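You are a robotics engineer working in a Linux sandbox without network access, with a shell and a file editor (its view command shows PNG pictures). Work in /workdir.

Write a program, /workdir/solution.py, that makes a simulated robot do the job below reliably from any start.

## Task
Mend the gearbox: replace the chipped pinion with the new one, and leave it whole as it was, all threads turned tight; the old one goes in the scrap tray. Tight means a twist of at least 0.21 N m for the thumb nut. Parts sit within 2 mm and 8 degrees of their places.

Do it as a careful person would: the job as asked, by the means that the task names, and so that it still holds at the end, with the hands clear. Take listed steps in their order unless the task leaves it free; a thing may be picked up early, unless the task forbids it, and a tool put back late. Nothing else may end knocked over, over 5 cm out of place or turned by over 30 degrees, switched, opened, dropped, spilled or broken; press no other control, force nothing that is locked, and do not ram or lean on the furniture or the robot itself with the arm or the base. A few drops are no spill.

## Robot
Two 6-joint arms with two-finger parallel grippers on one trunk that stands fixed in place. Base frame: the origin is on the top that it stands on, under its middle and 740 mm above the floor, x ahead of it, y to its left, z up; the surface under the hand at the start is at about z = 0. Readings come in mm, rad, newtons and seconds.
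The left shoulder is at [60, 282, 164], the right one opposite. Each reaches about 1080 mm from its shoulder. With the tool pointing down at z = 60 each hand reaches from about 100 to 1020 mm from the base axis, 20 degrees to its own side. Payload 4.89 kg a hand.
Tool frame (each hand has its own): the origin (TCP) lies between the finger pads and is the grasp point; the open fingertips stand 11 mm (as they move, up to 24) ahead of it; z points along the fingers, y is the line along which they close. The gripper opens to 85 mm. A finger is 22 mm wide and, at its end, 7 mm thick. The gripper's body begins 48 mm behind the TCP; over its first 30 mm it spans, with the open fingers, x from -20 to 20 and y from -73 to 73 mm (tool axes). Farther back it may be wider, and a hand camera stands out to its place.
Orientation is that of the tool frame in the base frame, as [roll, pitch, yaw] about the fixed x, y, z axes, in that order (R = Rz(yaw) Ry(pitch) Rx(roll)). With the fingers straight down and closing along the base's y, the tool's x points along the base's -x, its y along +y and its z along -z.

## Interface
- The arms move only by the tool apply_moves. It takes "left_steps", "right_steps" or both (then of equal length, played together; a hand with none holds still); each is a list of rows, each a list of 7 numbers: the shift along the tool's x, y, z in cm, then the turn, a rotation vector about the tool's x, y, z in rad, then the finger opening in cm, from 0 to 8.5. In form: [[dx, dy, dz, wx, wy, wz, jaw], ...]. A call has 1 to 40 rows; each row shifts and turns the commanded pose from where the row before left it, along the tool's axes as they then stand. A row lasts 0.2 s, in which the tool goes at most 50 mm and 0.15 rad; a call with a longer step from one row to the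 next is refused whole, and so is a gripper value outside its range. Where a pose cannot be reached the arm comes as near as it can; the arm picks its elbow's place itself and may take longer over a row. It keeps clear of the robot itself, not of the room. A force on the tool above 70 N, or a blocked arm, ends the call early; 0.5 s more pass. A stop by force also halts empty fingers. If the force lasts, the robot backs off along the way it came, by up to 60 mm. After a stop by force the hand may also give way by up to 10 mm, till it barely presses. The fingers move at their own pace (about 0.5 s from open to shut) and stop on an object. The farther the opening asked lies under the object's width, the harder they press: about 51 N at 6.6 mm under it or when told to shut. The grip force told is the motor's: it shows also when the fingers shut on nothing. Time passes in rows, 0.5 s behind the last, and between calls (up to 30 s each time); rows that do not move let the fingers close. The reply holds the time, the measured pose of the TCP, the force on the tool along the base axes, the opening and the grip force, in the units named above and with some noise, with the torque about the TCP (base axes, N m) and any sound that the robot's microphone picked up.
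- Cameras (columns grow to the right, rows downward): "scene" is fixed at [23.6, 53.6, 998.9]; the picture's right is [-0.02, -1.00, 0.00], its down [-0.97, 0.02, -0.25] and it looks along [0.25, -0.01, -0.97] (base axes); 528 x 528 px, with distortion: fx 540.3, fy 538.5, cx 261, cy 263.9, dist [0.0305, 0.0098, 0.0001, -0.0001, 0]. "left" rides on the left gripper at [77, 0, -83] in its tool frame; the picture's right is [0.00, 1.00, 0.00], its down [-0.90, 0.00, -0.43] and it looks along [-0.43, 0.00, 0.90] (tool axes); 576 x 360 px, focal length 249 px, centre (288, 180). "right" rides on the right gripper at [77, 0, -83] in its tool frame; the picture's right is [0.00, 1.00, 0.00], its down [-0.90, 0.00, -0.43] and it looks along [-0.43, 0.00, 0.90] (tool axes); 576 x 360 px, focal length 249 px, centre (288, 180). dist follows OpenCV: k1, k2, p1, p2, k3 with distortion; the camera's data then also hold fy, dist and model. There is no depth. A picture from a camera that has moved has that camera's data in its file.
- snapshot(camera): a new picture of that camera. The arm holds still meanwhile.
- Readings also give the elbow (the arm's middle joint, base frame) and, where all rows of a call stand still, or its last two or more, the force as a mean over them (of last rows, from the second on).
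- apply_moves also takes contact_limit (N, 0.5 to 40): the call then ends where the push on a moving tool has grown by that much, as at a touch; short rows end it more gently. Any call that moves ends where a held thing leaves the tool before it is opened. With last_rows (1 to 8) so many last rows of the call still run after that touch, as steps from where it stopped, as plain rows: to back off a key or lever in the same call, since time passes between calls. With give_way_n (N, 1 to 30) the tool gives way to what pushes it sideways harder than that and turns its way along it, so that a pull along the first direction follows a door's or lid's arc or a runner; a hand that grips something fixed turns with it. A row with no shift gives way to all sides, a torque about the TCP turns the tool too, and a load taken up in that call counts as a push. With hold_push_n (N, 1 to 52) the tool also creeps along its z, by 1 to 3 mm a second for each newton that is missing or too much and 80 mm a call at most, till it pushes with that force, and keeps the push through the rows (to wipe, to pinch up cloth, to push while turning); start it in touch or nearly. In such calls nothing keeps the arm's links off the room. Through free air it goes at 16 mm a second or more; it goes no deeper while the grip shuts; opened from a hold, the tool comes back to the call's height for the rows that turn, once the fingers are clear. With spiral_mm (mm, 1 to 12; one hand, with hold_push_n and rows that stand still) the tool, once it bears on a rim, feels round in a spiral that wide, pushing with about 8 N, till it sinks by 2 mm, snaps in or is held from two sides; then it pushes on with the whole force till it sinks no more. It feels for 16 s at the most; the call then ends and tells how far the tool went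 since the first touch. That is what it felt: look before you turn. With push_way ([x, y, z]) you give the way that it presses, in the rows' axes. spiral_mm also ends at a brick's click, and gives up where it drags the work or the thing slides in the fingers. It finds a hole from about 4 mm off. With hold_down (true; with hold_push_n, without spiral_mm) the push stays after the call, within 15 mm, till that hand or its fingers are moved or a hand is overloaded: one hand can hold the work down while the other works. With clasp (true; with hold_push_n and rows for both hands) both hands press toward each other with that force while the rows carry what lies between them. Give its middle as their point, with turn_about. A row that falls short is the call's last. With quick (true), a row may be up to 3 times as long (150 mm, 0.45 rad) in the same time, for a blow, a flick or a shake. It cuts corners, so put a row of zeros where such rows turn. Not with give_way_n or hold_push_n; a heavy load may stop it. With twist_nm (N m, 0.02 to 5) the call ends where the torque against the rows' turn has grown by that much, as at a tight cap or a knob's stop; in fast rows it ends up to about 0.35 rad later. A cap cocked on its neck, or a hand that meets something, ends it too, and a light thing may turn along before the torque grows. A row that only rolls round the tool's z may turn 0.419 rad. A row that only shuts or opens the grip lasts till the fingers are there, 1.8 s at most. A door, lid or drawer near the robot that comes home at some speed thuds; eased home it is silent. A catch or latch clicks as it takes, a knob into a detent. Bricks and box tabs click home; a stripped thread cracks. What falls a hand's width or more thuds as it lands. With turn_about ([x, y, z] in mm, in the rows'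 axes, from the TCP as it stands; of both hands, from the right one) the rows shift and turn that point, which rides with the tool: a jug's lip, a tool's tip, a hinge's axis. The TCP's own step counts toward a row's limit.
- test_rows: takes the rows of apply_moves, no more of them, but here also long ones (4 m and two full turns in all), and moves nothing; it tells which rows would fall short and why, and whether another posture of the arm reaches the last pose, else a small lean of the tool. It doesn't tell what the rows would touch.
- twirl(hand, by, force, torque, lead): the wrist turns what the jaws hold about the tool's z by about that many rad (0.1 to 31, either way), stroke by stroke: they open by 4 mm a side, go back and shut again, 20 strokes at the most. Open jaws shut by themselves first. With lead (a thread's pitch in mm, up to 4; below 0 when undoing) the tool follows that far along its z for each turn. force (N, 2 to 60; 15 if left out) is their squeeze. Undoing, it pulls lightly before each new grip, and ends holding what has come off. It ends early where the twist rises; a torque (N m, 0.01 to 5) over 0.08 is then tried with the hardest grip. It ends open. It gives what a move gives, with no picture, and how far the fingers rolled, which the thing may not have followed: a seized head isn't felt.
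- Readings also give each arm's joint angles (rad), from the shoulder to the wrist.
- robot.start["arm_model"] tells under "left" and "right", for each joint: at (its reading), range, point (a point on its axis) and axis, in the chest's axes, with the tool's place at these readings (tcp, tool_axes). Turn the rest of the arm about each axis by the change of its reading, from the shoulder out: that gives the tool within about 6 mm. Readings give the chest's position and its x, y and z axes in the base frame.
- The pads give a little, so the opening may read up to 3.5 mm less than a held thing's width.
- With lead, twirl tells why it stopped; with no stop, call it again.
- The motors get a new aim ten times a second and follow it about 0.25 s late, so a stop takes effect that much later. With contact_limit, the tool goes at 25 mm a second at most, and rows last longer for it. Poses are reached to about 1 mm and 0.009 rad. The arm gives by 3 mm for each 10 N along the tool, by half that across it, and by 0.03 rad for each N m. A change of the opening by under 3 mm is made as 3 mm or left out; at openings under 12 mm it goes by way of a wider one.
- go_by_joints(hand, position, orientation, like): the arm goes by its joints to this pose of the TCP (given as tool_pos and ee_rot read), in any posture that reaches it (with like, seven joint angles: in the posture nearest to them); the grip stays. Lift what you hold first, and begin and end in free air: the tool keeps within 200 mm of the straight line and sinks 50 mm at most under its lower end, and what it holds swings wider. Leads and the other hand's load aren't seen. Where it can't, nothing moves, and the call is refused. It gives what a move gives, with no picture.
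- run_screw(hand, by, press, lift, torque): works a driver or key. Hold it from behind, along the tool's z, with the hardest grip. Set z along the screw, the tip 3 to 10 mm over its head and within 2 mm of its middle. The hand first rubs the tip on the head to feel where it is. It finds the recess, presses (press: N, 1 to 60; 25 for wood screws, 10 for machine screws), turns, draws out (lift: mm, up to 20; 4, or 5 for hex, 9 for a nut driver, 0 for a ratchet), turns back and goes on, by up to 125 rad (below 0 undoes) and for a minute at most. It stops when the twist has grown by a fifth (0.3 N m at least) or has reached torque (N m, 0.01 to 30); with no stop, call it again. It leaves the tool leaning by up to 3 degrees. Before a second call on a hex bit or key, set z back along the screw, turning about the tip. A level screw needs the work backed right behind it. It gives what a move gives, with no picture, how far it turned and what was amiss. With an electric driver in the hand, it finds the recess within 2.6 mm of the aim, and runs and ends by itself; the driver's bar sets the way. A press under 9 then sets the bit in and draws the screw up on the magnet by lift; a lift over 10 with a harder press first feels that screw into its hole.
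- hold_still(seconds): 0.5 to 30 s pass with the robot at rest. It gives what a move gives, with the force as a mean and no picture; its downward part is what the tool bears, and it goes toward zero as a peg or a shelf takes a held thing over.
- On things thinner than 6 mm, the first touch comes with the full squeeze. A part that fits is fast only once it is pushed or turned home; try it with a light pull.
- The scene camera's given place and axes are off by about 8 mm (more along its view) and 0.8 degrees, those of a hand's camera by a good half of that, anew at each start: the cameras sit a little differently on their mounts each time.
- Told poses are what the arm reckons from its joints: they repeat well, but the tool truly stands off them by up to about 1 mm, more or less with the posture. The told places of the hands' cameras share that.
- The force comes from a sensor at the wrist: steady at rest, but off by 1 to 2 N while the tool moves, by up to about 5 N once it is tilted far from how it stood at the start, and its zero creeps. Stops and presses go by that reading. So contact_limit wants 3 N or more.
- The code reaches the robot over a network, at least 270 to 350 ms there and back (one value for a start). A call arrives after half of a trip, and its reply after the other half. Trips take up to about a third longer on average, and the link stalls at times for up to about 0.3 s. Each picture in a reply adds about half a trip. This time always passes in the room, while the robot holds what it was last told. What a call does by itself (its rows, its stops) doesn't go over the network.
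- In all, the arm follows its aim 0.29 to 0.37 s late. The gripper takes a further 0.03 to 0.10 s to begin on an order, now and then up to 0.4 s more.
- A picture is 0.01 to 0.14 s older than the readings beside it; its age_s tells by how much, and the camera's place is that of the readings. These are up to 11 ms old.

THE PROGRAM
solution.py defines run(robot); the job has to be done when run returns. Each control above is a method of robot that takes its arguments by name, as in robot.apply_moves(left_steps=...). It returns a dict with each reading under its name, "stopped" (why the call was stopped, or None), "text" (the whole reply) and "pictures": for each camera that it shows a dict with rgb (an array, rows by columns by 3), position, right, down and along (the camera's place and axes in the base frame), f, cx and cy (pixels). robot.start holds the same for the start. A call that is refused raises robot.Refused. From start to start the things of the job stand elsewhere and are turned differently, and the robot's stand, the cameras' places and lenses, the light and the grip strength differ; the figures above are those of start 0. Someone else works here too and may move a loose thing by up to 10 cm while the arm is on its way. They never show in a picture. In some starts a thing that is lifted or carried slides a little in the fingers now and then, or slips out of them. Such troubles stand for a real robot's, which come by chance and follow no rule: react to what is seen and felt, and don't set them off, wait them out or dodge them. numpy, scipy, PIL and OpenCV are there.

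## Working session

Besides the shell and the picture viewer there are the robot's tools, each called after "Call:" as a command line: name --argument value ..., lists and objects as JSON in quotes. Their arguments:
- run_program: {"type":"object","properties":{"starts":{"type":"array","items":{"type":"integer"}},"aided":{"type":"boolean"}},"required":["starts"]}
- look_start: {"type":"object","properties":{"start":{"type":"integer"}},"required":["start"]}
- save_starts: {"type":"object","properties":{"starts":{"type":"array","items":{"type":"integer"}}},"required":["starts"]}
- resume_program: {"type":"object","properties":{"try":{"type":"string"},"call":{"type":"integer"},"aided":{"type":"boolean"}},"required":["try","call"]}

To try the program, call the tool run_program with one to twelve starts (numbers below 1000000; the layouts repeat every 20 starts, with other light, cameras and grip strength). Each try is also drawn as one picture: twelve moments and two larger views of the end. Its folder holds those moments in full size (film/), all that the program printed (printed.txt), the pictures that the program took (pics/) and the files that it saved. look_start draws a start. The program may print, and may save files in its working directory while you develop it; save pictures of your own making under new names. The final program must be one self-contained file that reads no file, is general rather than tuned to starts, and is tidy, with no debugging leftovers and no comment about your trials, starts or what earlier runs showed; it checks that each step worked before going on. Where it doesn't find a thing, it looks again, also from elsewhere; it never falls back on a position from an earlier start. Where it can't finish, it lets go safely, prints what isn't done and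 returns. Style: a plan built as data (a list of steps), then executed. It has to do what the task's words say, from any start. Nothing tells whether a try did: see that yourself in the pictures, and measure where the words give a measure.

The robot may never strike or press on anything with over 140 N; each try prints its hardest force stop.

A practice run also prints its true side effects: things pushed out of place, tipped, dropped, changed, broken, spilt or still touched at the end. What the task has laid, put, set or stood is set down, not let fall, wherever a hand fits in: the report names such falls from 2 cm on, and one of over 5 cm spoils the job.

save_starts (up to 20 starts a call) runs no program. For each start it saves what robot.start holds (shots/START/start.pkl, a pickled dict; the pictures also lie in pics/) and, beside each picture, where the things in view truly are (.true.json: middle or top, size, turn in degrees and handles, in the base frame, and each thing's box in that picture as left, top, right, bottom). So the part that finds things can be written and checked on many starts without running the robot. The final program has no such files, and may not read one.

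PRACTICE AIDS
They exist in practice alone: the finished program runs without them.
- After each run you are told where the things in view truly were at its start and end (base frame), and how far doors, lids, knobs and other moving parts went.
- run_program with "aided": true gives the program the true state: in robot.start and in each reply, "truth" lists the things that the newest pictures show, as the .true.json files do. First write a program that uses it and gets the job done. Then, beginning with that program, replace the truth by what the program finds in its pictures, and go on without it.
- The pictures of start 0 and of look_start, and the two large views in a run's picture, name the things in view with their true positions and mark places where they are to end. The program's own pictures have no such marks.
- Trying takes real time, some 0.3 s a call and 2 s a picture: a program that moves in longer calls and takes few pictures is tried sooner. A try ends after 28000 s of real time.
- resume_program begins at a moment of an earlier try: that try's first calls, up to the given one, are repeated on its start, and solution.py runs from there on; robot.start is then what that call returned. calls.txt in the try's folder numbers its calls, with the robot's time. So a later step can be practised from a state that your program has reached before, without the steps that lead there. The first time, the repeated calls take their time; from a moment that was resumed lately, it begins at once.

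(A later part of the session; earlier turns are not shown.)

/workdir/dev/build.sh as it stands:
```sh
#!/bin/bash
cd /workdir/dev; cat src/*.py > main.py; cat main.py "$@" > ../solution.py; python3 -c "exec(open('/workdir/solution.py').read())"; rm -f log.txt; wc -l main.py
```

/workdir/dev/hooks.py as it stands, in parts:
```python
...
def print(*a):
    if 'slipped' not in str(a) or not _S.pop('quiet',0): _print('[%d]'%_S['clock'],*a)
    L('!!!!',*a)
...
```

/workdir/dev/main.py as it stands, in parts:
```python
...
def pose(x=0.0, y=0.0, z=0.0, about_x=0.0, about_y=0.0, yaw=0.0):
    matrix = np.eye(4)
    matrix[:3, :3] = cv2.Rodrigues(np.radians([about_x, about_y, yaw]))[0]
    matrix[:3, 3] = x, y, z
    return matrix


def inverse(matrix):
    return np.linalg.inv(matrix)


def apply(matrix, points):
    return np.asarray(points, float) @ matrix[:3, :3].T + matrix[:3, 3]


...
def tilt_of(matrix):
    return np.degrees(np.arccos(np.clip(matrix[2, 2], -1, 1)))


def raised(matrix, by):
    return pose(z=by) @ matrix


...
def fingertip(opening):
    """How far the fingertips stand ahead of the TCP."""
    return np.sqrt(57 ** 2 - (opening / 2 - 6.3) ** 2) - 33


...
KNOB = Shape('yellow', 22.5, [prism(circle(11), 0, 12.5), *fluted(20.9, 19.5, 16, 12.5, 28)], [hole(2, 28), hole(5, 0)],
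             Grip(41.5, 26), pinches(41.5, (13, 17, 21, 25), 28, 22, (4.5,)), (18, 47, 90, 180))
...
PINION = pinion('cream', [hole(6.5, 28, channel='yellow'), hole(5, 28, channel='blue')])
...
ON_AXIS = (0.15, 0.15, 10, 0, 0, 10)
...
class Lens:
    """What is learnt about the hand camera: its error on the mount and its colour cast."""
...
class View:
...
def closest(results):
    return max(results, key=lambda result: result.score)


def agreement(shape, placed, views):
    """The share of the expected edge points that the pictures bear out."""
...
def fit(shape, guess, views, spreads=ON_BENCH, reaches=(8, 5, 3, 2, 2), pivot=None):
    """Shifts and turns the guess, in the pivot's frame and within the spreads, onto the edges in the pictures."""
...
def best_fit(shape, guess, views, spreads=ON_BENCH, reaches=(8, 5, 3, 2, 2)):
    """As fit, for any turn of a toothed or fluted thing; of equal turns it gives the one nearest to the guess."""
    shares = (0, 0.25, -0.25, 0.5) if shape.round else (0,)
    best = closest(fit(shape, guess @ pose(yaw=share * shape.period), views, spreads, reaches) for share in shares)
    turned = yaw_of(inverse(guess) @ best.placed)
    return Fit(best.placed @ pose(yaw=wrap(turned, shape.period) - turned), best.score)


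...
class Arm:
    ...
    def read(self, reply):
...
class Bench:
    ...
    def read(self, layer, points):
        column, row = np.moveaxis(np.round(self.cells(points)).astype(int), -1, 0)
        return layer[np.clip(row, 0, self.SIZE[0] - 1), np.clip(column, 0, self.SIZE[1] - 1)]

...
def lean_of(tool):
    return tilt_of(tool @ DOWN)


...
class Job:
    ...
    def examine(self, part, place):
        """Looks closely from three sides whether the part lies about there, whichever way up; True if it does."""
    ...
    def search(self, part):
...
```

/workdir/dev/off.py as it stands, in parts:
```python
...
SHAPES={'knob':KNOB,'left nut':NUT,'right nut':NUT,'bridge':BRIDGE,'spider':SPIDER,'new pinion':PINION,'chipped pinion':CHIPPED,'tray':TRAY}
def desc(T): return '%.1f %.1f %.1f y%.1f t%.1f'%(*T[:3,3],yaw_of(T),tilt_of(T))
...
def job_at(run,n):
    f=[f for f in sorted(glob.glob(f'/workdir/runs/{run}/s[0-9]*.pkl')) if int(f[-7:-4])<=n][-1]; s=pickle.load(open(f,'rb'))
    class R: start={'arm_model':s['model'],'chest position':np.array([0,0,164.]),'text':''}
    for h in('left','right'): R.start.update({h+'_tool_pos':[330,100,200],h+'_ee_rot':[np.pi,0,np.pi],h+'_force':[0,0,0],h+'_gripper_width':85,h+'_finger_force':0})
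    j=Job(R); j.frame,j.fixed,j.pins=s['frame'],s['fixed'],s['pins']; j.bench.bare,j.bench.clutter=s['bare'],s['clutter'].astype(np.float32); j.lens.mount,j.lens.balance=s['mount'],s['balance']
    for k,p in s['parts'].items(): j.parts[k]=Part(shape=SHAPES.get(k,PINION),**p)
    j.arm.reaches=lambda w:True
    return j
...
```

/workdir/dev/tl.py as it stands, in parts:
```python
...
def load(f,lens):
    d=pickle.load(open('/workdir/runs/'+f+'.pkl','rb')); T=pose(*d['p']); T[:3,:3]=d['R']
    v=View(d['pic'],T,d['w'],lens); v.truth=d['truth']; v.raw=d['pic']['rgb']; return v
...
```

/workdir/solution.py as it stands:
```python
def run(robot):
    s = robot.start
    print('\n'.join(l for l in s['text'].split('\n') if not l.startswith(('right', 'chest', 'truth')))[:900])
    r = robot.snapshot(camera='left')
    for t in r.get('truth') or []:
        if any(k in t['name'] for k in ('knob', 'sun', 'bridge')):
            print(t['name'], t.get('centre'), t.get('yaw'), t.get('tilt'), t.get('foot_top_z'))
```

```bash
cd /workdir/dev; cat src/20_shapes.py; cat src/10_geometry.py; cat t8.py
```

```text
# ---------------------------------------------------------------------------------------------------------------------
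# The things of the job, each in its own frame: the origin in the middle of its foot, z up.

@dataclass
class Rim:
    """An edge on the foot (z = 0) or on a face that looks up; the colour channel reads higher inside it."""
    outline: np.ndarray
    z: float
    channel: str


@dataclass
class Grip:
    """How a standing thing is taken: the width between the pads, the TCP's height over the foot, and the yaws."""
    width: float
    height: float
    yaws: range = range(0, 360, 15)


@dataclass
class Pinch:
    """How a fallen thing can be taken: the width between the pads, points midway between them, and the hand's turns."""
    width: float
    centres: list
    yaws: range = range(0, 360, 15)
    pitches: range = range(-180, 180, 10)
    roll: float = 0.0
    depths: tuple = (10, 5)

    def tools(self, depth):
        """The hand's poses with the fingertips so far past those points, and the pads on them or a little aside."""
        hands = [hand_at(aside, 0, fingertip(self.width) - depth) for aside in (0, 6, -6)]
        turns = [pose(yaw=yaw) @ pose(about_x=self.roll) @ pose(about_y=pitch) @ hand
                 for yaw in self.yaws for pitch in self.pitches for hand in hands]
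        return [pose(*centre) @ turn for centre in self.centres for turn in turns]


@dataclass(eq=False)
class Shape:
    """A union of convex solids, the first of them its foot.

    It looks the same again after a turn by its period. Let go at a tilt under the first of its rests, it falls onto its
    foot; at the other tilts it stays. Walls stand in for the solids as obstacles, and a blank in a first, coarse fit.
    """
    channel: str
    period: float
    solids: list
    rims: list = field(default_factory=list)
    grip: Grip = None
    pinches: list = None
    rests: tuple = (10, 180)
    outlined: bool = True
    foot_channel: str = None
    walls: list = None
    blank: object = None

    def __post_init__(self):
        self.corners = np.vstack(self.solids)
        self.height, self.radius = self.corners[:, 2].max(), np.linalg.norm(self.corners[:, :2], axis=1).max()
        self.middle = np.array([0, 0, self.height / 2])
        hull = cv2.convexHull(self.corners[:, :2].astype(np.float32))[:, 0]
        outline = along_outline(hull, np.linalg.norm(np.roll(hull, -1, 0) - hull, axis=1), 8.0)[0]
        self.cloud = prism(np.vstack([outline, outline / 2, [[0, 0]]]), 0, self.height)

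    @property
    def round(self):
        return self.period <= 30

    def lowest(self, placed):
        return apply(placed, self.corners)[:, 2].min()


def hole(radius, z, centre=(0, 0), channel='dark'):
    return Rim(circle(radius, centre, 20), z, channel)


def pinches(diameter, heights, length, neck, neck_heights):
    """For a round thing: across its widest part at these heights, by its end faces, or from the end of its neck."""
    along = 0 if neck_heights[0] > length / 2 else 180
    return [Pinch(diameter, [(0, 0, z) for z in heights]),
            Pinch(length, [(0, 0, length / 2)], range(0, 360, 180), roll=90, depths=(10, 5, 0)),
            Pinch(neck, [(0, 0, z) for z in neck_heights], pitches=range(along - 10, along + 11, 10), depths=(5,))]


def pinion(channel, rims):
    flanks = [[19, -2.1], [22.3, -2], [24.8, -0.8], [24.8, 0.8], [22.3, 2], [19, 2.1]]
    tooth = np.vstack([prism(flanks, 2.5, 12.5), prism([[19, 0], [24.7, 0]], 0, 14)])
    hub, rims = prism(circle(11), 14, 28), [*rims, hole(5, 0)]
    return Shape(channel, 20, [prism(circle(19.3), 0, 14), hub, *repeated(tooth, 18)], rims, Grip(21.5, 39.5),
                 pinches(49, (3, 7.5, 12), 28, 21.5, (22, 25.5)), (48, 136, 180),
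                 blank=Shape(channel, 20, [prism(circle(23), 1, 13), hub], rims))


PIN_CIRCLE, POST_DISTANCE = 37.5, 95.0
POSTS = [(0, POST_DISTANCE), (0, -POST_DISTANCE)]
PINION_SEAT, SPIDER_SEAT, BRIDGE_SEAT, NUT_SEAT, KNOB_SEAT = 16.0, 44.0, 66.0, 76.0, 80.0
PIN_TOP, STUD_TOP, SHAFT_TOP, TRAY_FLOOR = 56.0, 90.0, 92.0, 4.0
THREAD_PITCH = 1.25

PLATE_OUTLINE = rectangle(88.2, 125.2)
PLATE = Shape('blue', 180, [prism(PLATE_OUTLINE, 0, 16)], [Rim(PLATE_OUTLINE, 16, 'blue')], outlined=False)
RING = repeated(prism([[57, -15.3], [75, -20.1], [75, 20.1], [57, 15.3]], 0, 34), 12)
HOUSING = [*PLATE.solids, *RING, prism(circle(60), 0, 30), prism(circle(6), 0, SHAFT_TOP),
           *(prism(circle(11, post), 0, BRIDGE_SEAT) for post in POSTS),
           *(prism(circle(4, post), 0, STUD_TOP) for post in POSTS)]
PIN = prism(circle(4.5), 0, PIN_TOP - PINION_SEAT)
KNOB = Shape('yellow', 22.5, [prism(circle(11), 0, 12.5), *fluted(20.9, 19.5, 16, 12.5, 28)], [hole(2, 28), hole(5, 0)],
             Grip(41.5, 26), pinches(41.5, (13, 17, 21, 25), 28, 22, (4.5,)), (18, 47, 90, 180))
NUT = Shape('green', 30, [prism(circle(8), 0, 7.4), *fluted(14.9, 14, 12, 7.4, 21)],
            [hole(4.4, 21), hole(4.5, 0), hole(9, 0, channel='brown')],
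            Grip(29.5, 26), pinches(29.5, (8, 12, 16, 20.5), 21, 16, (0,)), (18, 90, 180), foot_channel='brown')
BRIDGE = Shape('light', 180, [prism(rectangle(15, 110), 0, 10)],
               [Rim(rectangle(15.1, 110.1), 10, 'light'), hole(7.5, 10), *(hole(5.5, 10, post) for post in POSTS)],
               Grip(30, 24.5, range(90, 360, 180)),
               [Pinch(30, [(0, y, z) for y in (0, 25, -25, 50, -50) for z in (7, 11)],
                      range(90, 360, 180), range(-30, 31, 10))],
               outlined=False)
SPIDER = Shape('red', 120, [prism(circle(13.9), 0, 20), *repeated(prism(circle(9.1, (PIN_CIRCLE, 0), 20), 0, 6.5), 3),
                            *repeated(prism(rectangle(12, 4.75, (20, 0)), 0.5, 6), 3)],
               [hole(6.6, 20), hole(6.6, 0)], Grip(28, 31, range(0, 360, 60)),
               [Pinch(28, [(0, 0, 17.5)], range(0, 360, 60), range(1)),
                *(Pinch(18.2, [(*heading(arm) * PIN_CIRCLE, z) for z in (3, 7)], range(arm, arm + 360, 180))
                  for arm in (0, 120, 240))],
               (68, 180))
PINION = pinion('cream', [hole(6.5, 28, channel='yellow'), hole(5, 28, channel='blue')])
CHIPPED = pinion('brown', [hole(5, 28)])
TRAY = Shape('red', 180, [np.vstack([at_height(rounded(59, 49, 7), 0), at_height(rounded(60, 50, 7), 30)])],
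             walls=[prism(rectangle(60, 50), 0, TRAY_FLOOR), *repeated(prism(rectangle(3, 50, (57, 0)), 0, 30), 2),
                    *repeated(prism(rectangle(60, 3, (0, 47)), 0, 30), 2)])

"""Mends the gearbox with the left arm and its hand camera.

The knob, the thumb nuts, the bridge and the spider come off and are stood on the free bench; the chipped pinion goes
into the scrap tray, the new one onto its pin, and the rest goes back in the reverse order. Each step of the plan is
checked before the next begins. A part that has been moved or dropped is sought, stood up again and fetched.
"""
import itertools
import re
from contextlib import suppress
from dataclasses import dataclass, field

import cv2
import numpy as np
from scipy.spatial.transform import Rotation


# ---------------------------------------------------------------------------------------------------------------------
# Geometry. Poses are 4 x 4 matrices; lengths are in mm and angles in degrees unless a name says otherwise.

DOWN = np.diag([-1.0, 1.0, -1.0, 1.0])


def pose(x=0.0, y=0.0, z=0.0, about_x=0.0, about_y=0.0, yaw=0.0):
    matrix = np.eye(4)
    matrix[:3, :3] = cv2.Rodrigues(np.radians([about_x, about_y, yaw]))[0]
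    matrix[:3, 3] = x, y, z
    return matrix


def inverse(matrix):
    return np.linalg.inv(matrix)


def apply(matrix, points):
    return np.asarray(points, float) @ matrix[:3, :3].T + matrix[:3, 3]


def yaw_of(matrix):
    return np.degrees(np.arctan2(matrix[1, 0] - matrix[0, 1], matrix[0, 0] + matrix[1, 1]))


def tilt_of(matrix):
    return np.degrees(np.arccos(np.clip(matrix[2, 2], -1, 1)))


def raised(matrix, by):
    return pose(z=by) @ matrix


def hand_at(x, y, z, yaw=0.0):
    return pose(x, y, z, yaw=yaw) @ DOWN


def wrap(angle, period=360.0):
    return (angle + period / 2) % period - period / 2


def heading(angle):
    return np.stack([np.cos(np.radians(angle)), np.sin(np.radians(angle))], -1)


def unit(vectors):
    return vectors / (np.linalg.norm(vectors, axis=-1, keepdims=True) + 1e-9)


def at_height(outline, z):
    return np.c_[outline, np.full(len(outline), float(z))]


def circle(radius, centre=(0, 0), corners=32):
    return heading(np.arange(corners) * 360 / corners) * radius + centre


def rectangle(half_x, half_y, centre=(0, 0)):
    return np.array([[1, -1], [1, 1], [-1, 1], [-1, -1]]) * [half_x, half_y] + np.asarray(centre, float)


def rounded(half_x, half_y, radius):
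    return np.vstack([circle(radius, corner, 12) for corner in rectangle(half_x - radius, half_y - radius)])


def prism(outline, bottom, top):
    return np.vstack([at_height(outline, bottom), at_height(outline, top)])


def repeated(solid, count):
    return [apply(pose(yaw=360 * k / count), solid) for k in range(count)]


def fluted(crest, valley, flutes, bottom, top):
    half = 180 / flutes
    wedge = np.array([[0, 0], heading(-half) * valley, [crest, 0], heading(half) * valley])
    return repeated(prism(wedge, bottom, top), flutes)


def along_outline(corners, lengths, spacing):
    """Evenly spread points on a closed outline, and for each the number of its side."""
    counts = np.maximum(1, np.round(lengths / spacing)).astype(int)
    side = np.repeat(np.arange(len(corners)), counts)
    share = (np.arange(len(side)) - (np.cumsum(counts) - counts)[side] + 0.5) / counts[side]
    return corners[side] + share[:, None] * (np.roll(corners, -1, 0) - corners)[side], side


def fingertip(opening):
    """How far the fingertips stand ahead of the TCP."""
    return np.sqrt(57 ** 2 - (opening / 2 - 6.3) ** 2) - 33


def hand_boxes(opening):
    """The fingers, their links, the body and the camera as (low corner, high corner) in the tool frame."""
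    tip, inner = fingertip(opening), opening / 2
    finger = [((-11.5, inner, tip - 38), (11.5, inner + 8, tip)),
              ((-8, inner, tip - 38), (8, inner + 13, tip - 12)),
              ((-14, inner + 2, tip - 55), (14, inner + 24, tip - 36)),
              ((-20, inner + 4, -80), (20, inner + 32, tip - 50))]
    mirrored = [((lo[0], -hi[1], lo[2]), (hi[0], -lo[1], hi[2])) for lo, hi in finger]
    body = [((-20, -64, -80), (20, 64, -48)), ((-50, -64, -260), (50, 64, -76)), ((20, -28, -128), (106, 28, -66))]
    return np.array(finger + mirrored + body, float)


def hand_cloud(*openings):
    """Points that fill the lower part of the hand, at each of these openings, in the tool frame."""
    grids = []
    for low, high in np.vstack([hand_boxes(opening) for opening in openings]):
        axes = [np.linspace(a, b, int((b - a) / step) + 2) for a, b, step in zip(low, high, (10, 10, 25))]
        grids.append(np.stack(np.meshgrid(*axes), -1).reshape(-1, 3))
    return np.unique(np.vstack(grids), axis=0)

import pickle,glob,sys
run,name=sys.argv[1:3]; last=None
for f in sorted(glob.glob(f'/workdir/runs/{run}/v*.pkl')):
    d=pickle.load(open(f,'rb')); t=[(x.get('centre'),x['yaw'],x.get('tilt')) for x in d['truth'] or [] if x['name']==name and 'centre' in x]
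    if t and t!=last: print(f[-7:-4],d['step'],t); last=t
```

```bash
cd /workdir/dev; cat > t40.py <<'E'
# examine a part that is on its seat, offline, from the pictures of a clean run
import json
exec(open('/workdir/dev/off.py').read())
from PIL import Image
def view_of(run,n,lens,opening=85):
    d=json.load(open(f'/workdir/runs/{run}/pics/{n:03d}_left.json')); d['rgb']=np.array(Image.open(f'/workdir/runs/{run}/pics/{n:03d}_left.png').convert('RGB'))
    cam=pose(*d['position']); cam[:3,:3]=Rotation.from_matrix(np.transpose([d['right'],d['down'],d['along']])).as_matrix()
    m=pose(77,0,-83); m[:3,:3]=Rotation.from_matrix(np.transpose([[0,1,0],[-.902,0,-.432],[-.432,0,.902]])).as_matrix()
    return View(d,cam@inverse(m),opening,lens)
if __name__=='__main__':
  j=job_at('030_start112',17)
  for ns in ([34,38,42],[64,67,71],[92,95,99],[106,110,113]):
    views=[view_of('029_start112',n,j.lens) for n in ns]; part=j.parts['knob']; part.lost=True; part.placed=pose(*views[0].tool[:2,3])
    it=iter(views+views[-1:]); j.look_at=lambda *a:next(it); j.look=lambda:views[-1]
    t=time.time(); ok=j.examine(part,views[0].tool[:2,3])
    print(ns,views[0].tool[:3,3],ok,desc(part.placed),'on axis',part.on_axis,'score %.2f'%agreement(KNOB,part.placed,views),'%.1fs'%(time.time()-t))
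    b=best_fit(KNOB,part.seat,views,ON_AXIS); print('   seat fit',desc(b.placed),b.score)
E
./build.sh >/dev/null; python3 t40.py
```

```text
[34, 38, 42] [249.5 121.  148.7] True 249.8 120.4 120.6 y-166.3 t179.5 on axis False score 0.77 3.7s
   seat fit 249.8 120.3 80.2 y-0.1 t0.0 0.9964912280701754
[64, 67, 71] [253.8 138.2 149. ] True 250.3 121.5 120.7 y39.0 t177.3 on axis False score 0.75 3.5s
   seat fit 250.1 120.5 80.3 y8.5 t0.0 0.9933333333333333
[92, 95, 99] [283.1 167.8 149. ] False 283.1 167.8 0.0 y0.0 t0.0 on axis False score 0.09 7.1s
   seat fit 249.8 120.3 85.2 y9.0 t0.0 0.2125
[106, 110, 113] [217.   57.8 148.9] True 249.5 120.5 92.6 y9.4 t0.0 on axis True score 0.36 4.0s
   seat fit 249.8 120.3 88.3 y-7.3 t0.0 0.15204678362573099
```

```bash
cd /workdir; cat > solution.py <<'E'
def run(robot):
    s = robot.start
    print('\n'.join(l for l in s['text'].split('\n') if not l.startswith(('right', 'chest', 'truth', 'left_j', 'left j', 'left_el')))[:900])
    r = robot.snapshot(camera='left')
    for t in r.get('truth') or []:
        if any(k in t['name'] for k in ('nut',)):
            print(t['name'], t.get('centre'), t.get('yaw'), t.get('tilt'), t.get('foot_top_z'))
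E
sed -n '/STEP screw the right/,/STEP turn the right/p' runs/030_start186/log.txt | cut -c1-230 | head -24
```

```text
STEP screw the right nut on t491
  #173 t495 play<move<approach n11  (489.2 435.7 57.9 y106.1 t0.2) F [-0.3 -0.8  0.4] T0.01 w43.5 g0 
  #174 look locate
    = locate right nut True (489.2 435.6 0.0 y-58.6 t0.0) mid [489.2 435.6  10.5]  score 1.0 TRUE [489.0, 436.0, 11.0] y-149.0 t0
  #175 t498 play<move<seize n9 {'contact_limit': 5} (489.1 435.7 26.8 y106.1 t0.3) F [0.3 0.1 0.3] T0.00 w43.5 g0 
  #176 t500 play<seize<g n1  (489.0 435.7 26.9 y106.1 t0.3) F [0.3 0.1 0.8] T0.00 w28.7 g42 
    = seize right nut None (489.2 435.6 0.0 y-58.6 t0.0) mid [489.2 435.6  10.5] grasp (-0.1 -0.3 -26.9 y-164.7 t0.3) score None TRUE [489.0, 436.0, 11.0] y-149.0 t0
  #177 look pick
    = pick right nut None (489.3 435.6 0.0 y-58.6 t0.0) mid [489.3 435.6  10.5] grasp (-0.1 -0.3 -26.9 y-164.7 t0.3) score [0.98] TRUE [489.0, 436.0, 11.0] y-149.0 t0
  #178 t507 play<move<present n26  (301.3 23.7 125.9 y108.2 t0.2) F [ 0.   0.1 -0.2] T-0.01 w28.7 g42 
  #179 look present
    = track_held right nut None (301.5 23.7 99.0 y-56.5 t0.3) mid [301.6  23.7 109.5] grasp (-0.1 -0.3 -26.9 y-164.7 t0.3) score 0.9 TRUE [302.0, 24.0, 109.0] y-147.0 t0
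  #180 t511 play<move<feel_in n13 {'contact_limit': 6} (300.0 24.7 109.7 y108.2 t0.1) F [0.  0.3 0.8] T0.00 w28.7 g42 stopped in row 11 (left hand): the force on the tool changed by as much as was asked; the commanded pose now lie
  #181 t514 play<screw_on<carry_out n13 {'twist_nm': 0.12} (300.1 25.0 108.4 y168.6 t0.1) F [-3.  -2.8  0.5] T0.04 w28.7 g42 
  #182 t516 play<holds_by_thread<screw_on n5  (300.1 25.0 108.4 y168.5 t0.1) F [ -1.   -4.9 -10.1] T0.04 w28.7 g43 
  #183 t522 play<screw_on<carry_out n16  (300.0 25.3 107.9 y108.5 t0.5) F [-3.1 -1.3  0.3] T0.01 w28.7 g43 
  #184 t525 play<screw_on<carry_out n13 {'twist_nm': 0.12} (299.8 24.8 107.1 y168.5 t0.1) F [-2.5 -1.8  0. ] T0.03 w28.7 g43 
  #185 t530 play<screw_on<carry_out n15  (300.2 24.6 106.7 y108.6 t0.4) F [-2.4 -1.7  0.6] T-0.02 w28.7 g43 
  #186 t534 play<screw_on<carry_out n13 {'twist_nm': 0.12} (300.3 24.8 105.6 y168.5 t0.2) F [-3.3 -4.4 -0.2] T0.03 w28.7 g42 
  #187 t539 play<screw_on<carry_out n15  (300.0 25.2 105.8 y108.3 t0.5) F [-2.3 -1.6  0.1] T0.01 w28.7 g43 
  #188 t544 play<screw_on<carry_out n13 {'twist_nm': 0.12} (299.6 25.0 104.8 y168.6 t0.1) F [-2.8 -2.1  0.3] T0.03 w28.7 g43 
  #189 t548 play<screw_on<carry_out n15  (300.0 24.8 104.7 y108.7 t0.4) F [-2.3 -2.1  0.9] T-0.02 w28.7 g43 
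  #190 t552 play<screw_on<carry_out n13 {'twist_nm': 0.12} (300.4 24.9 103.5 y168.7 t0.1) F [-3.  -2.3  2.5] T0.03 w28.7 g43 
  #191 t558 play<screw_on<carry_out n15  (300.2 25.1 103.2 y108.5 t0.4) F [-2.3 -1.7  0.5] T0.01 w28.7 g43 
```

Call:
resume_program --try "028_start106" --call 180 --aided true

```text
start 106: the program ran to its end; ended at 518 s after 1 calls; force stops 0; side effects: gear nut is still touched; picture: runs/034_start106/film.png
truly, at the start (base frame, mm): ring gear middle [300.0, 120.0, 25.0], turned -90.0 degrees; sun gear middle [300.0, 120.0, 49.0], turned -90.0 degrees; pinion middle [338.0, 120.0, 30.0], turned 10.0 degrees; pinion middle [281.0, 152.0, 30.0], turned 130.0 degrees; pin spider middle [309.0, 120.0, 54.0], turned -90.0 degrees; bearing bridge middle [300.0, 120.0, 71.0], turned -90.0 degrees; thumb nut middle [300.0, 215.0, 87.0], turned -90.0 degrees; thumb nut middle [300.0, 25.0, 87.0], turned -90.0 degrees; drive knob middle [300.0, 120.0, 94.0], turned -90.0 degrees; chipped pinion middle [281.0, 88.0, 30.0], turned -110.0 degrees; gearbox leaflet middle [531.0, 80.0, 133.0], turned -90.0 degrees; circlip carton middle [710.0, -210.0, 30.0], turned -86.0 degrees; shim carton middle [710.0, 450.0, 22.0], turned -96.0 degrees; scrap tray middle [323.0, -125.0, 15.0], turned -97.0 degrees; seal carton middle [710.0, 565.0, 26.0], turned -91.0 degrees; grease carton middle [710.0, -325.0, 26.0], turned -91.0 degrees
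truly, at the end (base frame, mm): ring gear middle [300.0, 120.0, 25.0], turned -90.0 degrees; sun gear middle [300.0, 120.0, 49.0], turned -89.0 degrees; pinion middle [282.0, 88.0, 30.0], turned -50.0 degrees; pinion middle [337.0, 120.0, 30.0], turned 10.0 degrees; pinion middle [281.0, 153.0, 30.0], turned 130.0 degrees; pin spider middle [310.0, 120.0, 54.0], turned -90.0 degrees; bearing bridge middle [300.0, 120.0, 71.0], turned -90.0 degrees; thumb nut middle [300.0, 215.0, 87.0], turned 127.0 degrees; thumb nut middle [300.0, 25.0, 95.0], turned -142.0 degrees; drive knob middle [401.0, 419.0, 14.0], turned -90.0 degrees; chipped pinion middle [323.0, -124.0, 18.0], turned 133.0 degrees; scrap tray top [323.0, -125.0, 4.0], turned -97.0 degrees; scrap tray middle [323.0, -125.0, 15.0], turned -97.0 degrees; gearbox leaflet middle [531.0, 80.0, 133.0], turned -90.0 degrees
clock: 516.9
left_tool_pos: [300.2, 25.6, 110.0]
left_ee_rot: [3.14, 0.047, -1.159]
left_force: [-0.3, -0.1, -0.6]
left_wrist_torque: [0.04, -0.08, 0.0]
left_gripper_width: 28.8
left_finger_force: 38.5
stopped in row 12 (left hand): the force on the tool changed by as much as was asked; the commanded pose now lies on the row's line, as far along as the tool got
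thumb nut [300.0, 215.0, 87.0] 127.0 0 [76.0, 97.0]
thumb nut [300.0, 25.0, 95.0] -142.0 0 [84.0, 105.0]
```

Call:
resume_program --try "028_start106" --call 182 --aided true

```text
start 106: the program ran to its end; ended at 524 s after 1 calls; force stops 0; side effects: gear nut is still touched; picture: runs/035_start106/film.png
truly, at the start (base frame, mm): ring gear middle [300.0, 120.0, 25.0], turned -90.0 degrees; sun gear middle [300.0, 120.0, 49.0], turned -90.0 degrees; pinion middle [338.0, 120.0, 30.0], turned 10.0 degrees; pinion middle [281.0, 152.0, 30.0], turned 130.0 degrees; pin spider middle [309.0, 120.0, 54.0], turned -90.0 degrees; bearing bridge middle [300.0, 120.0, 71.0], turned -90.0 degrees; thumb nut middle [300.0, 215.0, 87.0], turned -90.0 degrees; thumb nut middle [300.0, 25.0, 87.0], turned -90.0 degrees; drive knob middle [300.0, 120.0, 94.0], turned -90.0 degrees; chipped pinion middle [281.0, 88.0, 30.0], turned -110.0 degrees; gearbox leaflet middle [531.0, 80.0, 133.0], turned -90.0 degrees; circlip carton middle [710.0, -210.0, 30.0], turned -86.0 degrees; shim carton middle [710.0, 450.0, 22.0], turned -96.0 degrees; scrap tray middle [323.0, -125.0, 15.0], turned -97.0 degrees; seal carton middle [710.0, 565.0, 26.0], turned -91.0 degrees; grease carton middle [710.0, -325.0, 26.0], turned -91.0 degrees
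truly, at the end (base frame, mm): ring gear middle [300.0, 120.0, 25.0], turned -90.0 degrees; sun gear middle [300.0, 120.0, 49.0], turned -89.0 degrees; pinion middle [282.0, 88.0, 30.0], turned -50.0 degrees; pinion middle [337.0, 120.0, 30.0], turned 10.0 degrees; pinion middle [281.0, 153.0, 30.0], turned 130.0 degrees; pin spider middle [310.0, 120.0, 54.0], turned -90.0 degrees; bearing bridge middle [300.0, 120.0, 71.0], turned -90.0 degrees; thumb nut middle [300.0, 215.0, 87.0], turned 127.0 degrees; thumb nut middle [301.0, 27.0, 97.0], turned -81.0 degrees; drive knob middle [401.0, 419.0, 14.0], turned -90.0 degrees; chipped pinion middle [323.0, -124.0, 18.0], turned 133.0 degrees; scrap tray top [323.0, -125.0, 4.0], turned -97.0 degrees; scrap tray middle [323.0, -125.0, 15.0], turned -97.0 degrees; gearbox leaflet middle [531.0, 80.0, 133.0], turned -90.0 degrees
clock: 523.3
left_tool_pos: [300.8, 26.5, 113.9]
left_ee_rot: [-3.099, 0.026, -0.112]
left_force: [-0.4, -0.6, -0.4]
left_mean force: [-0.88, -1.15, -0.92]
left_wrist_torque: [0.1, -0.07, -0.01]
left_gripper_width: 29.1
left_finger_force: 38.6
thumb nut [300.0, 215.0, 87.0] 127.0 0 [76.0, 97.0]
thumb nut [301.0, 27.0, 97.0] -81.0 1 [86.0, 108.0]
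```

Call:
resume_program --try "028_start106" --call 185 --aided true

```text
start 106: the program ran to its end; ended at 535 s after 1 calls; force stops 0; side effects: gear nut is still touched; picture: runs/036_start106/film.png
truly, at the start (base frame, mm): ring gear middle [300.0, 120.0, 25.0], turned -90.0 degrees; sun gear middle [300.0, 120.0, 49.0], turned -90.0 degrees; pinion middle [338.0, 120.0, 30.0], turned 10.0 degrees; pinion middle [281.0, 152.0, 30.0], turned 130.0 degrees; pin spider middle [309.0, 120.0, 54.0], turned -90.0 degrees; bearing bridge middle [300.0, 120.0, 71.0], turned -90.0 degrees; thumb nut middle [300.0, 215.0, 87.0], turned -90.0 degrees; thumb nut middle [300.0, 25.0, 87.0], turned -90.0 degrees; drive knob middle [300.0, 120.0, 94.0], turned -90.0 degrees; chipped pinion middle [281.0, 88.0, 30.0], turned -110.0 degrees; gearbox leaflet middle [531.0, 80.0, 133.0], turned -90.0 degrees; circlip carton middle [710.0, -210.0, 30.0], turned -86.0 degrees; shim carton middle [710.0, 450.0, 22.0], turned -96.0 degrees; scrap tray middle [323.0, -125.0, 15.0], turned -97.0 degrees; seal carton middle [710.0, 565.0, 26.0], turned -91.0 degrees; grease carton middle [710.0, -325.0, 26.0], turned -91.0 degrees
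truly, at the end (base frame, mm): ring gear middle [300.0, 120.0, 25.0], turned -90.0 degrees; sun gear middle [300.0, 120.0, 49.0], turned -89.0 degrees; pinion middle [282.0, 88.0, 30.0], turned -50.0 degrees; pinion middle [337.0, 120.0, 30.0], turned 10.0 degrees; pinion middle [281.0, 153.0, 30.0], turned 130.0 degrees; pin spider middle [310.0, 120.0, 54.0], turned -90.0 degrees; bearing bridge middle [300.0, 120.0, 71.0], turned -90.0 degrees; thumb nut middle [300.0, 215.0, 87.0], turned 127.0 degrees; thumb nut middle [434.0, 428.0, 49.0], turned -144.0 degrees; drive knob middle [401.0, 419.0, 14.0], turned -90.0 degrees; chipped pinion middle [323.0, -124.0, 18.0], turned 133.0 degrees; scrap tray top [323.0, -125.0, 4.0], turned -97.0 degrees; shim carton middle [710.0, 450.0, 22.0], turned -96.0 degrees; seal carton middle [710.0, 565.0, 26.0], turned -91.0 degrees; gearbox leaflet middle [531.0, 80.0, 133.0], turned -90.0 degrees; bearing carton middle [710.0, 680.0, 30.0], turned -86.0 degrees
clock: 534.0
left_tool_pos: [434.2, 429.0, 65.6]
left_ee_rot: [-3.133, 0.051, -1.196]
left_force: [-0.2, 0.0, 0.0]
left_wrist_torque: [0.01, -0.06, -0.01]
left_gripper_width: 29.1
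left_finger_force: 38.7
thumb nut [300.0, 215.0, 87.0] 127.0 0 [76.0, 97.0]
thumb nut [434.0, 429.0, 49.0] -144.0 2 [37.0, 60.0]
```

Call:
resume_program --try "028_start106" --call 178 --aided true

```text
start 106: the program ran to its end; ended at 514 s after 1 calls; force stops 0; side effects: gear nut is still touched; picture: runs/037_start106/film.png
truly, at the start (base frame, mm): ring gear middle [300.0, 120.0, 25.0], turned -90.0 degrees; sun gear middle [300.0, 120.0, 49.0], turned -90.0 degrees; pinion middle [338.0, 120.0, 30.0], turned 10.0 degrees; pinion middle [281.0, 152.0, 30.0], turned 130.0 degrees; pin spider middle [309.0, 120.0, 54.0], turned -90.0 degrees; bearing bridge middle [300.0, 120.0, 71.0], turned -90.0 degrees; thumb nut middle [300.0, 215.0, 87.0], turned -90.0 degrees; thumb nut middle [300.0, 25.0, 87.0], turned -90.0 degrees; drive knob middle [300.0, 120.0, 94.0], turned -90.0 degrees; chipped pinion middle [281.0, 88.0, 30.0], turned -110.0 degrees; gearbox leaflet middle [531.0, 80.0, 133.0], turned -90.0 degrees; circlip carton middle [710.0, -210.0, 30.0], turned -86.0 degrees; shim carton middle [710.0, 450.0, 22.0], turned -96.0 degrees; scrap tray middle [323.0, -125.0, 15.0], turned -97.0 degrees; seal carton middle [710.0, 565.0, 26.0], turned -91.0 degrees; grease carton middle [710.0, -325.0, 26.0], turned -91.0 degrees
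truly, at the end (base frame, mm): ring gear middle [300.0, 120.0, 25.0], turned -90.0 degrees; sun gear middle [300.0, 120.0, 49.0], turned -89.0 degrees; pinion middle [282.0, 88.0, 30.0], turned -50.0 degrees; pinion middle [337.0, 120.0, 30.0], turned 10.0 degrees; pinion middle [281.0, 153.0, 30.0], turned 130.0 degrees; pin spider middle [310.0, 120.0, 54.0], turned -90.0 degrees; bearing bridge middle [300.0, 120.0, 71.0], turned -90.0 degrees; thumb nut middle [300.0, 215.0, 87.0], turned 127.0 degrees; thumb nut middle [302.0, 24.0, 111.0], turned -146.0 degrees; drive knob middle [401.0, 419.0, 14.0], turned -90.0 degrees; chipped pinion middle [323.0, -124.0, 18.0], turned 133.0 degrees; scrap tray top [323.0, -125.0, 4.0], turned -97.0 degrees; scrap tray middle [323.0, -125.0, 15.0], turned -97.0 degrees; gearbox leaflet middle [531.0, 80.0, 133.0], turned -90.0 degrees
clock: 513.1
left_tool_pos: [301.9, 24.7, 127.7]
left_ee_rot: [-3.14, 0.004, -1.25]
left_force: [-0.1, 0.3, -0.1]
left_wrist_torque: [-0.03, -0.01, 0.0]
left_gripper_width: 28.8
left_finger_force: 38.5
thumb nut [300.0, 215.0, 87.0] 127.0 0 [76.0, 97.0]
thumb nut [302.0, 24.0, 111.0] -146.0 0 [101.0, 122.0]
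```

```bash
cd /workdir; grep -h "= track_held" runs/02[5-6]_start*/log.txt runs/030_start*/log.txt | python3 -c "
import sys,re
for l in sys.stdin:
    m=re.search(r'= track_held (.*?) None \(.*? t([\d.]+)\) mid.*grasp \((.*?)\) score ([\d.]+) TRUE (.*) t(\d+)',l)
    if m and (float(m[2])>1.2 or int(m[6])>1) and float(m[2])<12: print(m[1],'| est tilt',m[2],'true',m[6],'| grasp',m[3],'score',m[4])
" | head -60; grep -h "= track_held" runs/02[5-6]_start*/log.txt runs/030_start*/log.txt | wc -l
```

```text
knob | est tilt 5.8 true 0 | grasp 18.4 -0.8 -28.4 y43.3 t54.6 score 0.47
left nut | est tilt 2.9 true 1 | grasp -8.7 -0.1 -26.5 y-84.3 t31.8 score 0.61
right nut | est tilt 1.9 true 0 | grasp -1.0 -0.1 -27.4 y-166.1 t2.0 score 0.93
right nut | est tilt 1.5 true 0 | grasp -0.7 -0.5 -26.0 y-163.6 t1.5 score 0.57
left nut | est tilt 1.4 true 0 | grasp -0.3 -0.1 -28.0 y175.9 t1.3 score 0.52
right nut | est tilt 5.2 true 1 | grasp 12.3 -1.5 -22.7 y114.4 t60.7 score 0.72
right nut | est tilt 5.0 true 1 | grasp 12.3 -1.5 -22.7 y114.4 t60.7 score 0.57
right nut | est tilt 1.8 true 0 | grasp -0.8 -0.6 -25.3 y115.3 t1.7 score 0.82
spider | est tilt 1.9 true 0 | grasp -0.6 0.6 -32.1 y0.3 t1.8 score 0.65
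right nut | est tilt 1.3 true 0 | grasp 0.4 -0.4 -27.9 y-165.5 t1.4 score 0.93
left nut | est tilt 1.6 true 0 | grasp -0.2 -0.6 -25.9 y164.6 t1.5 score 0.83
right nut | est tilt 2.5 true 0 | grasp 11.7 -0.3 -23.8 y-107.8 t61.0 score 0.76
right nut | est tilt 1.9 true 0 | grasp -0.5 -0.8 -26.0 y-119.5 t2.1 score 0.64
knob | est tilt 1.5 true 2 | grasp -11.0 0.4 -27.1 y88.4 t40.3 score 0.71
knob | est tilt 1.4 true 2 | grasp -8.5 0.3 -27.9 y75.3 t31.4 score 0.75
left nut | est tilt 1.7 true 0 | grasp -0.9 -0.2 -26.2 y165.9 t1.6 score 0.93
left nut | est tilt 5.3 true 1 | grasp 11.7 -1.3 -22.6 y-126.0 t61.0 score 0.68
right nut | est tilt 8.2 true 1 | grasp 11.9 2.3 -24.3 y69.1 t60.1 score 0.57
knob | est tilt 2.3 true 0 | grasp -0.6 0.1 -26.7 y-0.4 t2.1 score 0.95
left nut | est tilt 1.4 true 0 | grasp -0.3 0.5 -28.0 y174.1 t1.4 score 0.78
right nut | est tilt 1.3 true 0 | grasp -0.8 0.4 -27.1 y-160.8 t1.4 score 0.85
knob | est tilt 3.6 true 0 | grasp -1.1 0.1 -26.1 y-105.6 t3.9 score 0.7
knob | est tilt 1.7 true 0 | grasp -1.1 0.5 -25.3 y-90.9 t2.0 score 0.78
left nut | est tilt 8.0 true 10 | grasp 13.1 -0.6 -20.8 y14.7 t70.2 score 0.55
right nut | est tilt 1.6 true 0 | grasp -0.5 -0.4 -24.2 y-164.9 t1.8 score 0.62
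left nut | est tilt 1.4 true 0 | grasp -0.8 -0.3 -25.6 y165.8 t1.5 score 0.82
knob | est tilt 2.5 true 0 | grasp -0.7 0.7 -26.5 y-0.2 t2.7 score 0.85
knob | est tilt 1.7 true 0 | grasp -1.0 0.5 -25.4 y-0.5 t1.4 score 1.0
new pinion | est tilt 1.7 true 0 | grasp -0.6 -0.2 -39.4 y1.6 t1.5 score 0.56
348
```

```bash
cd /workdir/dev; nproc; cat > t41.py <<'E'
exec(open('/workdir/dev/off.py').read())
from multiprocessing import Pool
NAMES={'knob':'drive knob','left nut':'thumb nut','right nut':'thumb nut','bridge':'bearing bridge','spider':'pin spider','new pinion':'pinion','chipped pinion':'chipped pinion'}
def one(f):
    d=pickle.load(open(f,'rb'))
    if d['who'] not in('present','set_down') or not d['held'] or not d['truth']: return
    pic=dict(d['pic'],rgb=cv2.imdecode(d['jpg'],1)); view=View(pic,d['tool'],d['w'],Lens(d['mount'],d['balance']))
    S=SHAPES[d['held']]; grasp=d['parts'][d['held']][2]; tool=d['tool']; expected=tool@grasp; pads=tool@pose(z=fingertip(d['w'])-8)
    T=[t for t in d['truth'] if t['name']==NAMES[d['held']] and 'centre' in t]
    if not T: return
    t=min(T,key=lambda t:np.linalg.norm(np.array(t['centre'])-apply(expected,S.middle)))
    guesses=[raised(expected,-s)@pose(yaw=u) for s in (0,5,10) for u in ((0,7,-7) if S is PINION else (0,))]
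    slid,tip=(closest(fit(S,g,[view],sp,pivot=pads) for g in guesses) for sp in ((.1,.1,8,0,0,10),(.1,.1,8,0,3,10)))
    row=lambda P,s:(s,tilt_of(P),*(apply(P,S.middle)-t['centre']))
    return f[14:],d['held'],d['who'],lean_of(tool),t['tilt'],row(expected,agreement(S,expected,[view])),row(slid.placed,slid.score),row(tip.placed,tip.score),tilt_of(inverse(expected)@tip.placed)
if __name__=='__main__':
    fs=[f for r in ('021','022','024','026','030') for f in sorted(glob.glob(f'/workdir/runs/{r}_start*/v*.pkl'))]
    with Pool(4) as p: R=[r for r in p.map(one,fs,20) if r]
    pickle.dump(R,open('t41.pkl','wb')); print(len(R))
E
export OMP_NUM_THREADS=1 OPENBLAS_NUM_THREADS=1; time python3 t41.py; python3 - <<'E'
import pickle,numpy as np
R=pickle.load(open('/workdir/dev/t41.pkl','rb'))
def cur(r): e,s,t=r[5:8]; return t if t[0]>max(.4,e[0]+.12) else e
def notilt(r): e,s,t=r[5:8]; return s if s[0]>max(.4,e[0]+.12) else e
def sel(r,a=5,m=.12):
    e,s,t=r[5:8]; b=t if r[8]>a and t[0]>s[0]+m else s
    return b if b[0]>max(.4,e[0]+.12) else e
for name,sub in (('straight',[r for r in R if r[3]<5]),('leaned',[r for r in R if r[3]>=5])):
  print(name,len(sub))
  for n,f in (('none',lambda r:r[5]),('current',cur),('notilt',notilt),('sel',sel),('sel0',lambda r:sel(r,5,0))):
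    te=np.array([abs(f(r)[1]-r[4]) for r in sub]); xy=np.array([np.hypot(*f(r)[2:4]) for r in sub]); z=np.array([abs(f(r)[4]) for r in sub])
    print('  %-8s tilt>2: %d >4: %d | xy mean %.2f >1.5: %d | z mean %.2f >2: %d >4: %d'%(n,(te>2).sum(),(te>4).sum(),xy.mean(),(xy>1.5).sum(),z.mean(),(z>2).sum(),(z>4).sum()))
np.set_printoptions(precision=2,suppress=True,linewidth=200)
for r in R:
    if r[3]<5 and (2<=r[4]<40 or abs(r[5][4])>2.5 or abs(cur(r)[1]-r[4])>2): print(r[0],r[1],r[2],'true',r[4],*(np.array(x) for x in r[5:8]))
E
```

```text
2
491
straight 393
  none     tilt>2: 0 >4: 0 | xy mean 2.29 >1.5: 81 | z mean 0.48 >2: 8 >4: 0
  current  tilt>2: 15 >4: 0 | xy mean 2.26 >1.5: 81 | z mean 0.41 >2: 1 >4: 0
  notilt   tilt>2: 0 >4: 0 | xy mean 2.26 >1.5: 82 | z mean 0.41 >2: 1 >4: 0
  sel      tilt>2: 1 >4: 0 | xy mean 2.26 >1.5: 82 | z mean 0.41 >2: 1 >4: 0
  sel0     tilt>2: 1 >4: 0 | xy mean 2.26 >1.5: 82 | z mean 0.41 >2: 1 >4: 0
leaned 98
  none     tilt>2: 7 >4: 3 | xy mean 1.70 >1.5: 10 | z mean 1.10 >2: 3 >4: 3
  current  tilt>2: 19 >4: 10 | xy mean 1.85 >1.5: 25 | z mean 1.34 >2: 6 >4: 6
  notilt   tilt>2: 17 >4: 8 | xy mean 1.83 >1.5: 25 | z mean 1.26 >2: 5 >4: 5
  sel      tilt>2: 17 >4: 8 | xy mean 1.83 >1.5: 25 | z mean 1.26 >2: 5 >4: 5
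  sel0     tilt>2: 18 >4: 9 | xy mean 1.83 >1.5: 25 | z mean 1.28 >2: 5 >4: 5
022_start21/v442.pkl right nut present true 0 [ 0.73  0.17 -0.19 -0.39 -0.4 ] [ 0.78  0.17 -0.18 -0.35 -0.36] [ 0.86  2.36 -0.18 -0.35 -0.56]
022_start22/v439.pkl right nut present true 0 [ 0.21  0.17 -0.76 -1.07 -0.15] [ 0.56  0.17 -0.87 -1.02  0.94] [ 0.68  2.65 -0.87 -1.05  0.86]
022_start27/v218.pkl bridge present true 1 [0.27 0.   0.38 1.39 3.92] [0.74 0.   0.54 1.3  0.18] [ 0.75  0.82  0.56  1.37 -0.39]
022_start28/v298.pkl knob present true 0 [ 0.81  0.18  0.45 -0.21 -0.27] [ 0.83  0.18  0.52 -0.23 -0.38] [ 0.97  2.38  0.37 -0.24 -0.26]
022_start29/v346.pkl right nut present true 0 [ 0.13  0.26  1.65 -0.22 -0.2 ] [ 0.59  0.26  1.69 -0.17  0.87] [ 0.65  2.08  1.7  -0.19  0.81]
022_start29/v380.pkl knob present true 0 [0.55 0.24 0.87 0.62 0.26] [ 0.85  0.24  0.94  0.7  -0.63] [ 0.9   2.33  0.97  0.71 -0.96]
022_start30/v052.pkl knob set_down true 178 [  0.31 179.61  -0.22  -0.39  -0.12] [  0.47 179.6   -0.23  -0.3   -1.57] [  0.72 174.53  -0.24  -0.2   -1.15]
022_start30/v309.pkl new pinion present true 2 [ 0.26  0.31  0.6   0.62 -0.5 ] [0.69 0.29 0.77 0.47 0.27] [0.7  1.39 0.59 0.32 0.31]
022_start31/v501.pkl right nut present true 0 [ 0.59  0.41  0.62 -0.31 -0.4 ] [ 0.7   0.4   0.63 -0.27 -0.05] [ 0.78  2.07  0.64 -0.28 -0.18]
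024_start34/v156.pkl left nut set_down true 0 [ 0.39  0.26  0.94 -0.4   0.9 ] [ 0.51  0.28  0.83 -0.44  0.78] [ 0.56  2.65  0.82 -0.45  0.73]
024_start34/v374.pkl left nut present true 0 [ 0.51  0.32 -0.35 -0.06  0.15] [ 0.66  0.32 -0.28  0.04  0.5 ] [ 0.72  2.21 -0.26  0.01  0.52]
024_start34/v438.pkl knob present true 1 [ 0.39  0.35 -1.32 -0.68 -0.74] [ 0.43  0.35 -1.28 -0.58 -0.48] [ 0.56  3.02 -1.48 -0.54 -0.18]
024_start35/v403.pkl spider present true 0 [ 0.5   0.27 -9.37 -0.07  0.07] [ 0.78  0.27 -9.63 -0.   -0.16] [ 0.74  2.09 -9.78 -0.38  0.27]
024_start36/v248.pkl right nut present true 0 [ 0.71  0.36  0.58 -1.05  0.32] [ 0.84  0.36  0.58 -1.01  0.48] [ 0.92  2.01  0.61 -1.04  0.46]
024_start45/v141.pkl bridge set_down true 2 [ 0.75  0.47  0.09 -0.51  0.05] [ 0.99  0.47 -0.23 -0.46  0.01] [ 0.99  0.42 -0.2  -0.46 -0.01]
024_start47/v105.pkl spider set_down true 2 [ 0.3   0.1  -9.74  2.58 -0.24] [ 0.81  0.1  -9.94  2.92  1.04] [ 0.85  1.71 -9.71  3.1   0.5 ]
026_start6/v580.pkl knob present true 0 [ 0.75  0.08 -0.44  0.01 -0.47] [ 0.86  0.08 -0.34  0.01 -0.82] [ 0.95  2.31 -0.33  0.01 -0.85]
026_start8/v311.pkl knob present true 0 [ 0.43  0.17 -0.72 -0.48 -0.5 ] [ 0.47  0.17 -0.69 -0.45 -0.32] [ 0.7   3.58 -0.57 -0.42 -0.05]
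030_start106/v200.pkl right nut present true 0 [ 0.03  0.23  0.51  0.03 -2.9 ] [0.51 0.23 0.52 0.04 1.02] [ 0.52  1.05  0.56 -0.09  1.11]
030_start106/v232.pkl knob present true 0 [ 0.5   0.   -0.    0.45 -0.58] [ 0.61  0.    0.08  0.57 -0.71] [ 0.85  2.5   0.12  0.6  -0.73]
030_start112/v179.pkl right nut present true 0 [ 0.04  0.13 -0.27  0.92 -2.58] [ 0.94  0.14 -0.4   0.92 -0.02] [ 0.96  0.45 -0.38  0.89 -0.01]
real	0m50.563s
user	1m37.914s
sys	0m1.219s
```

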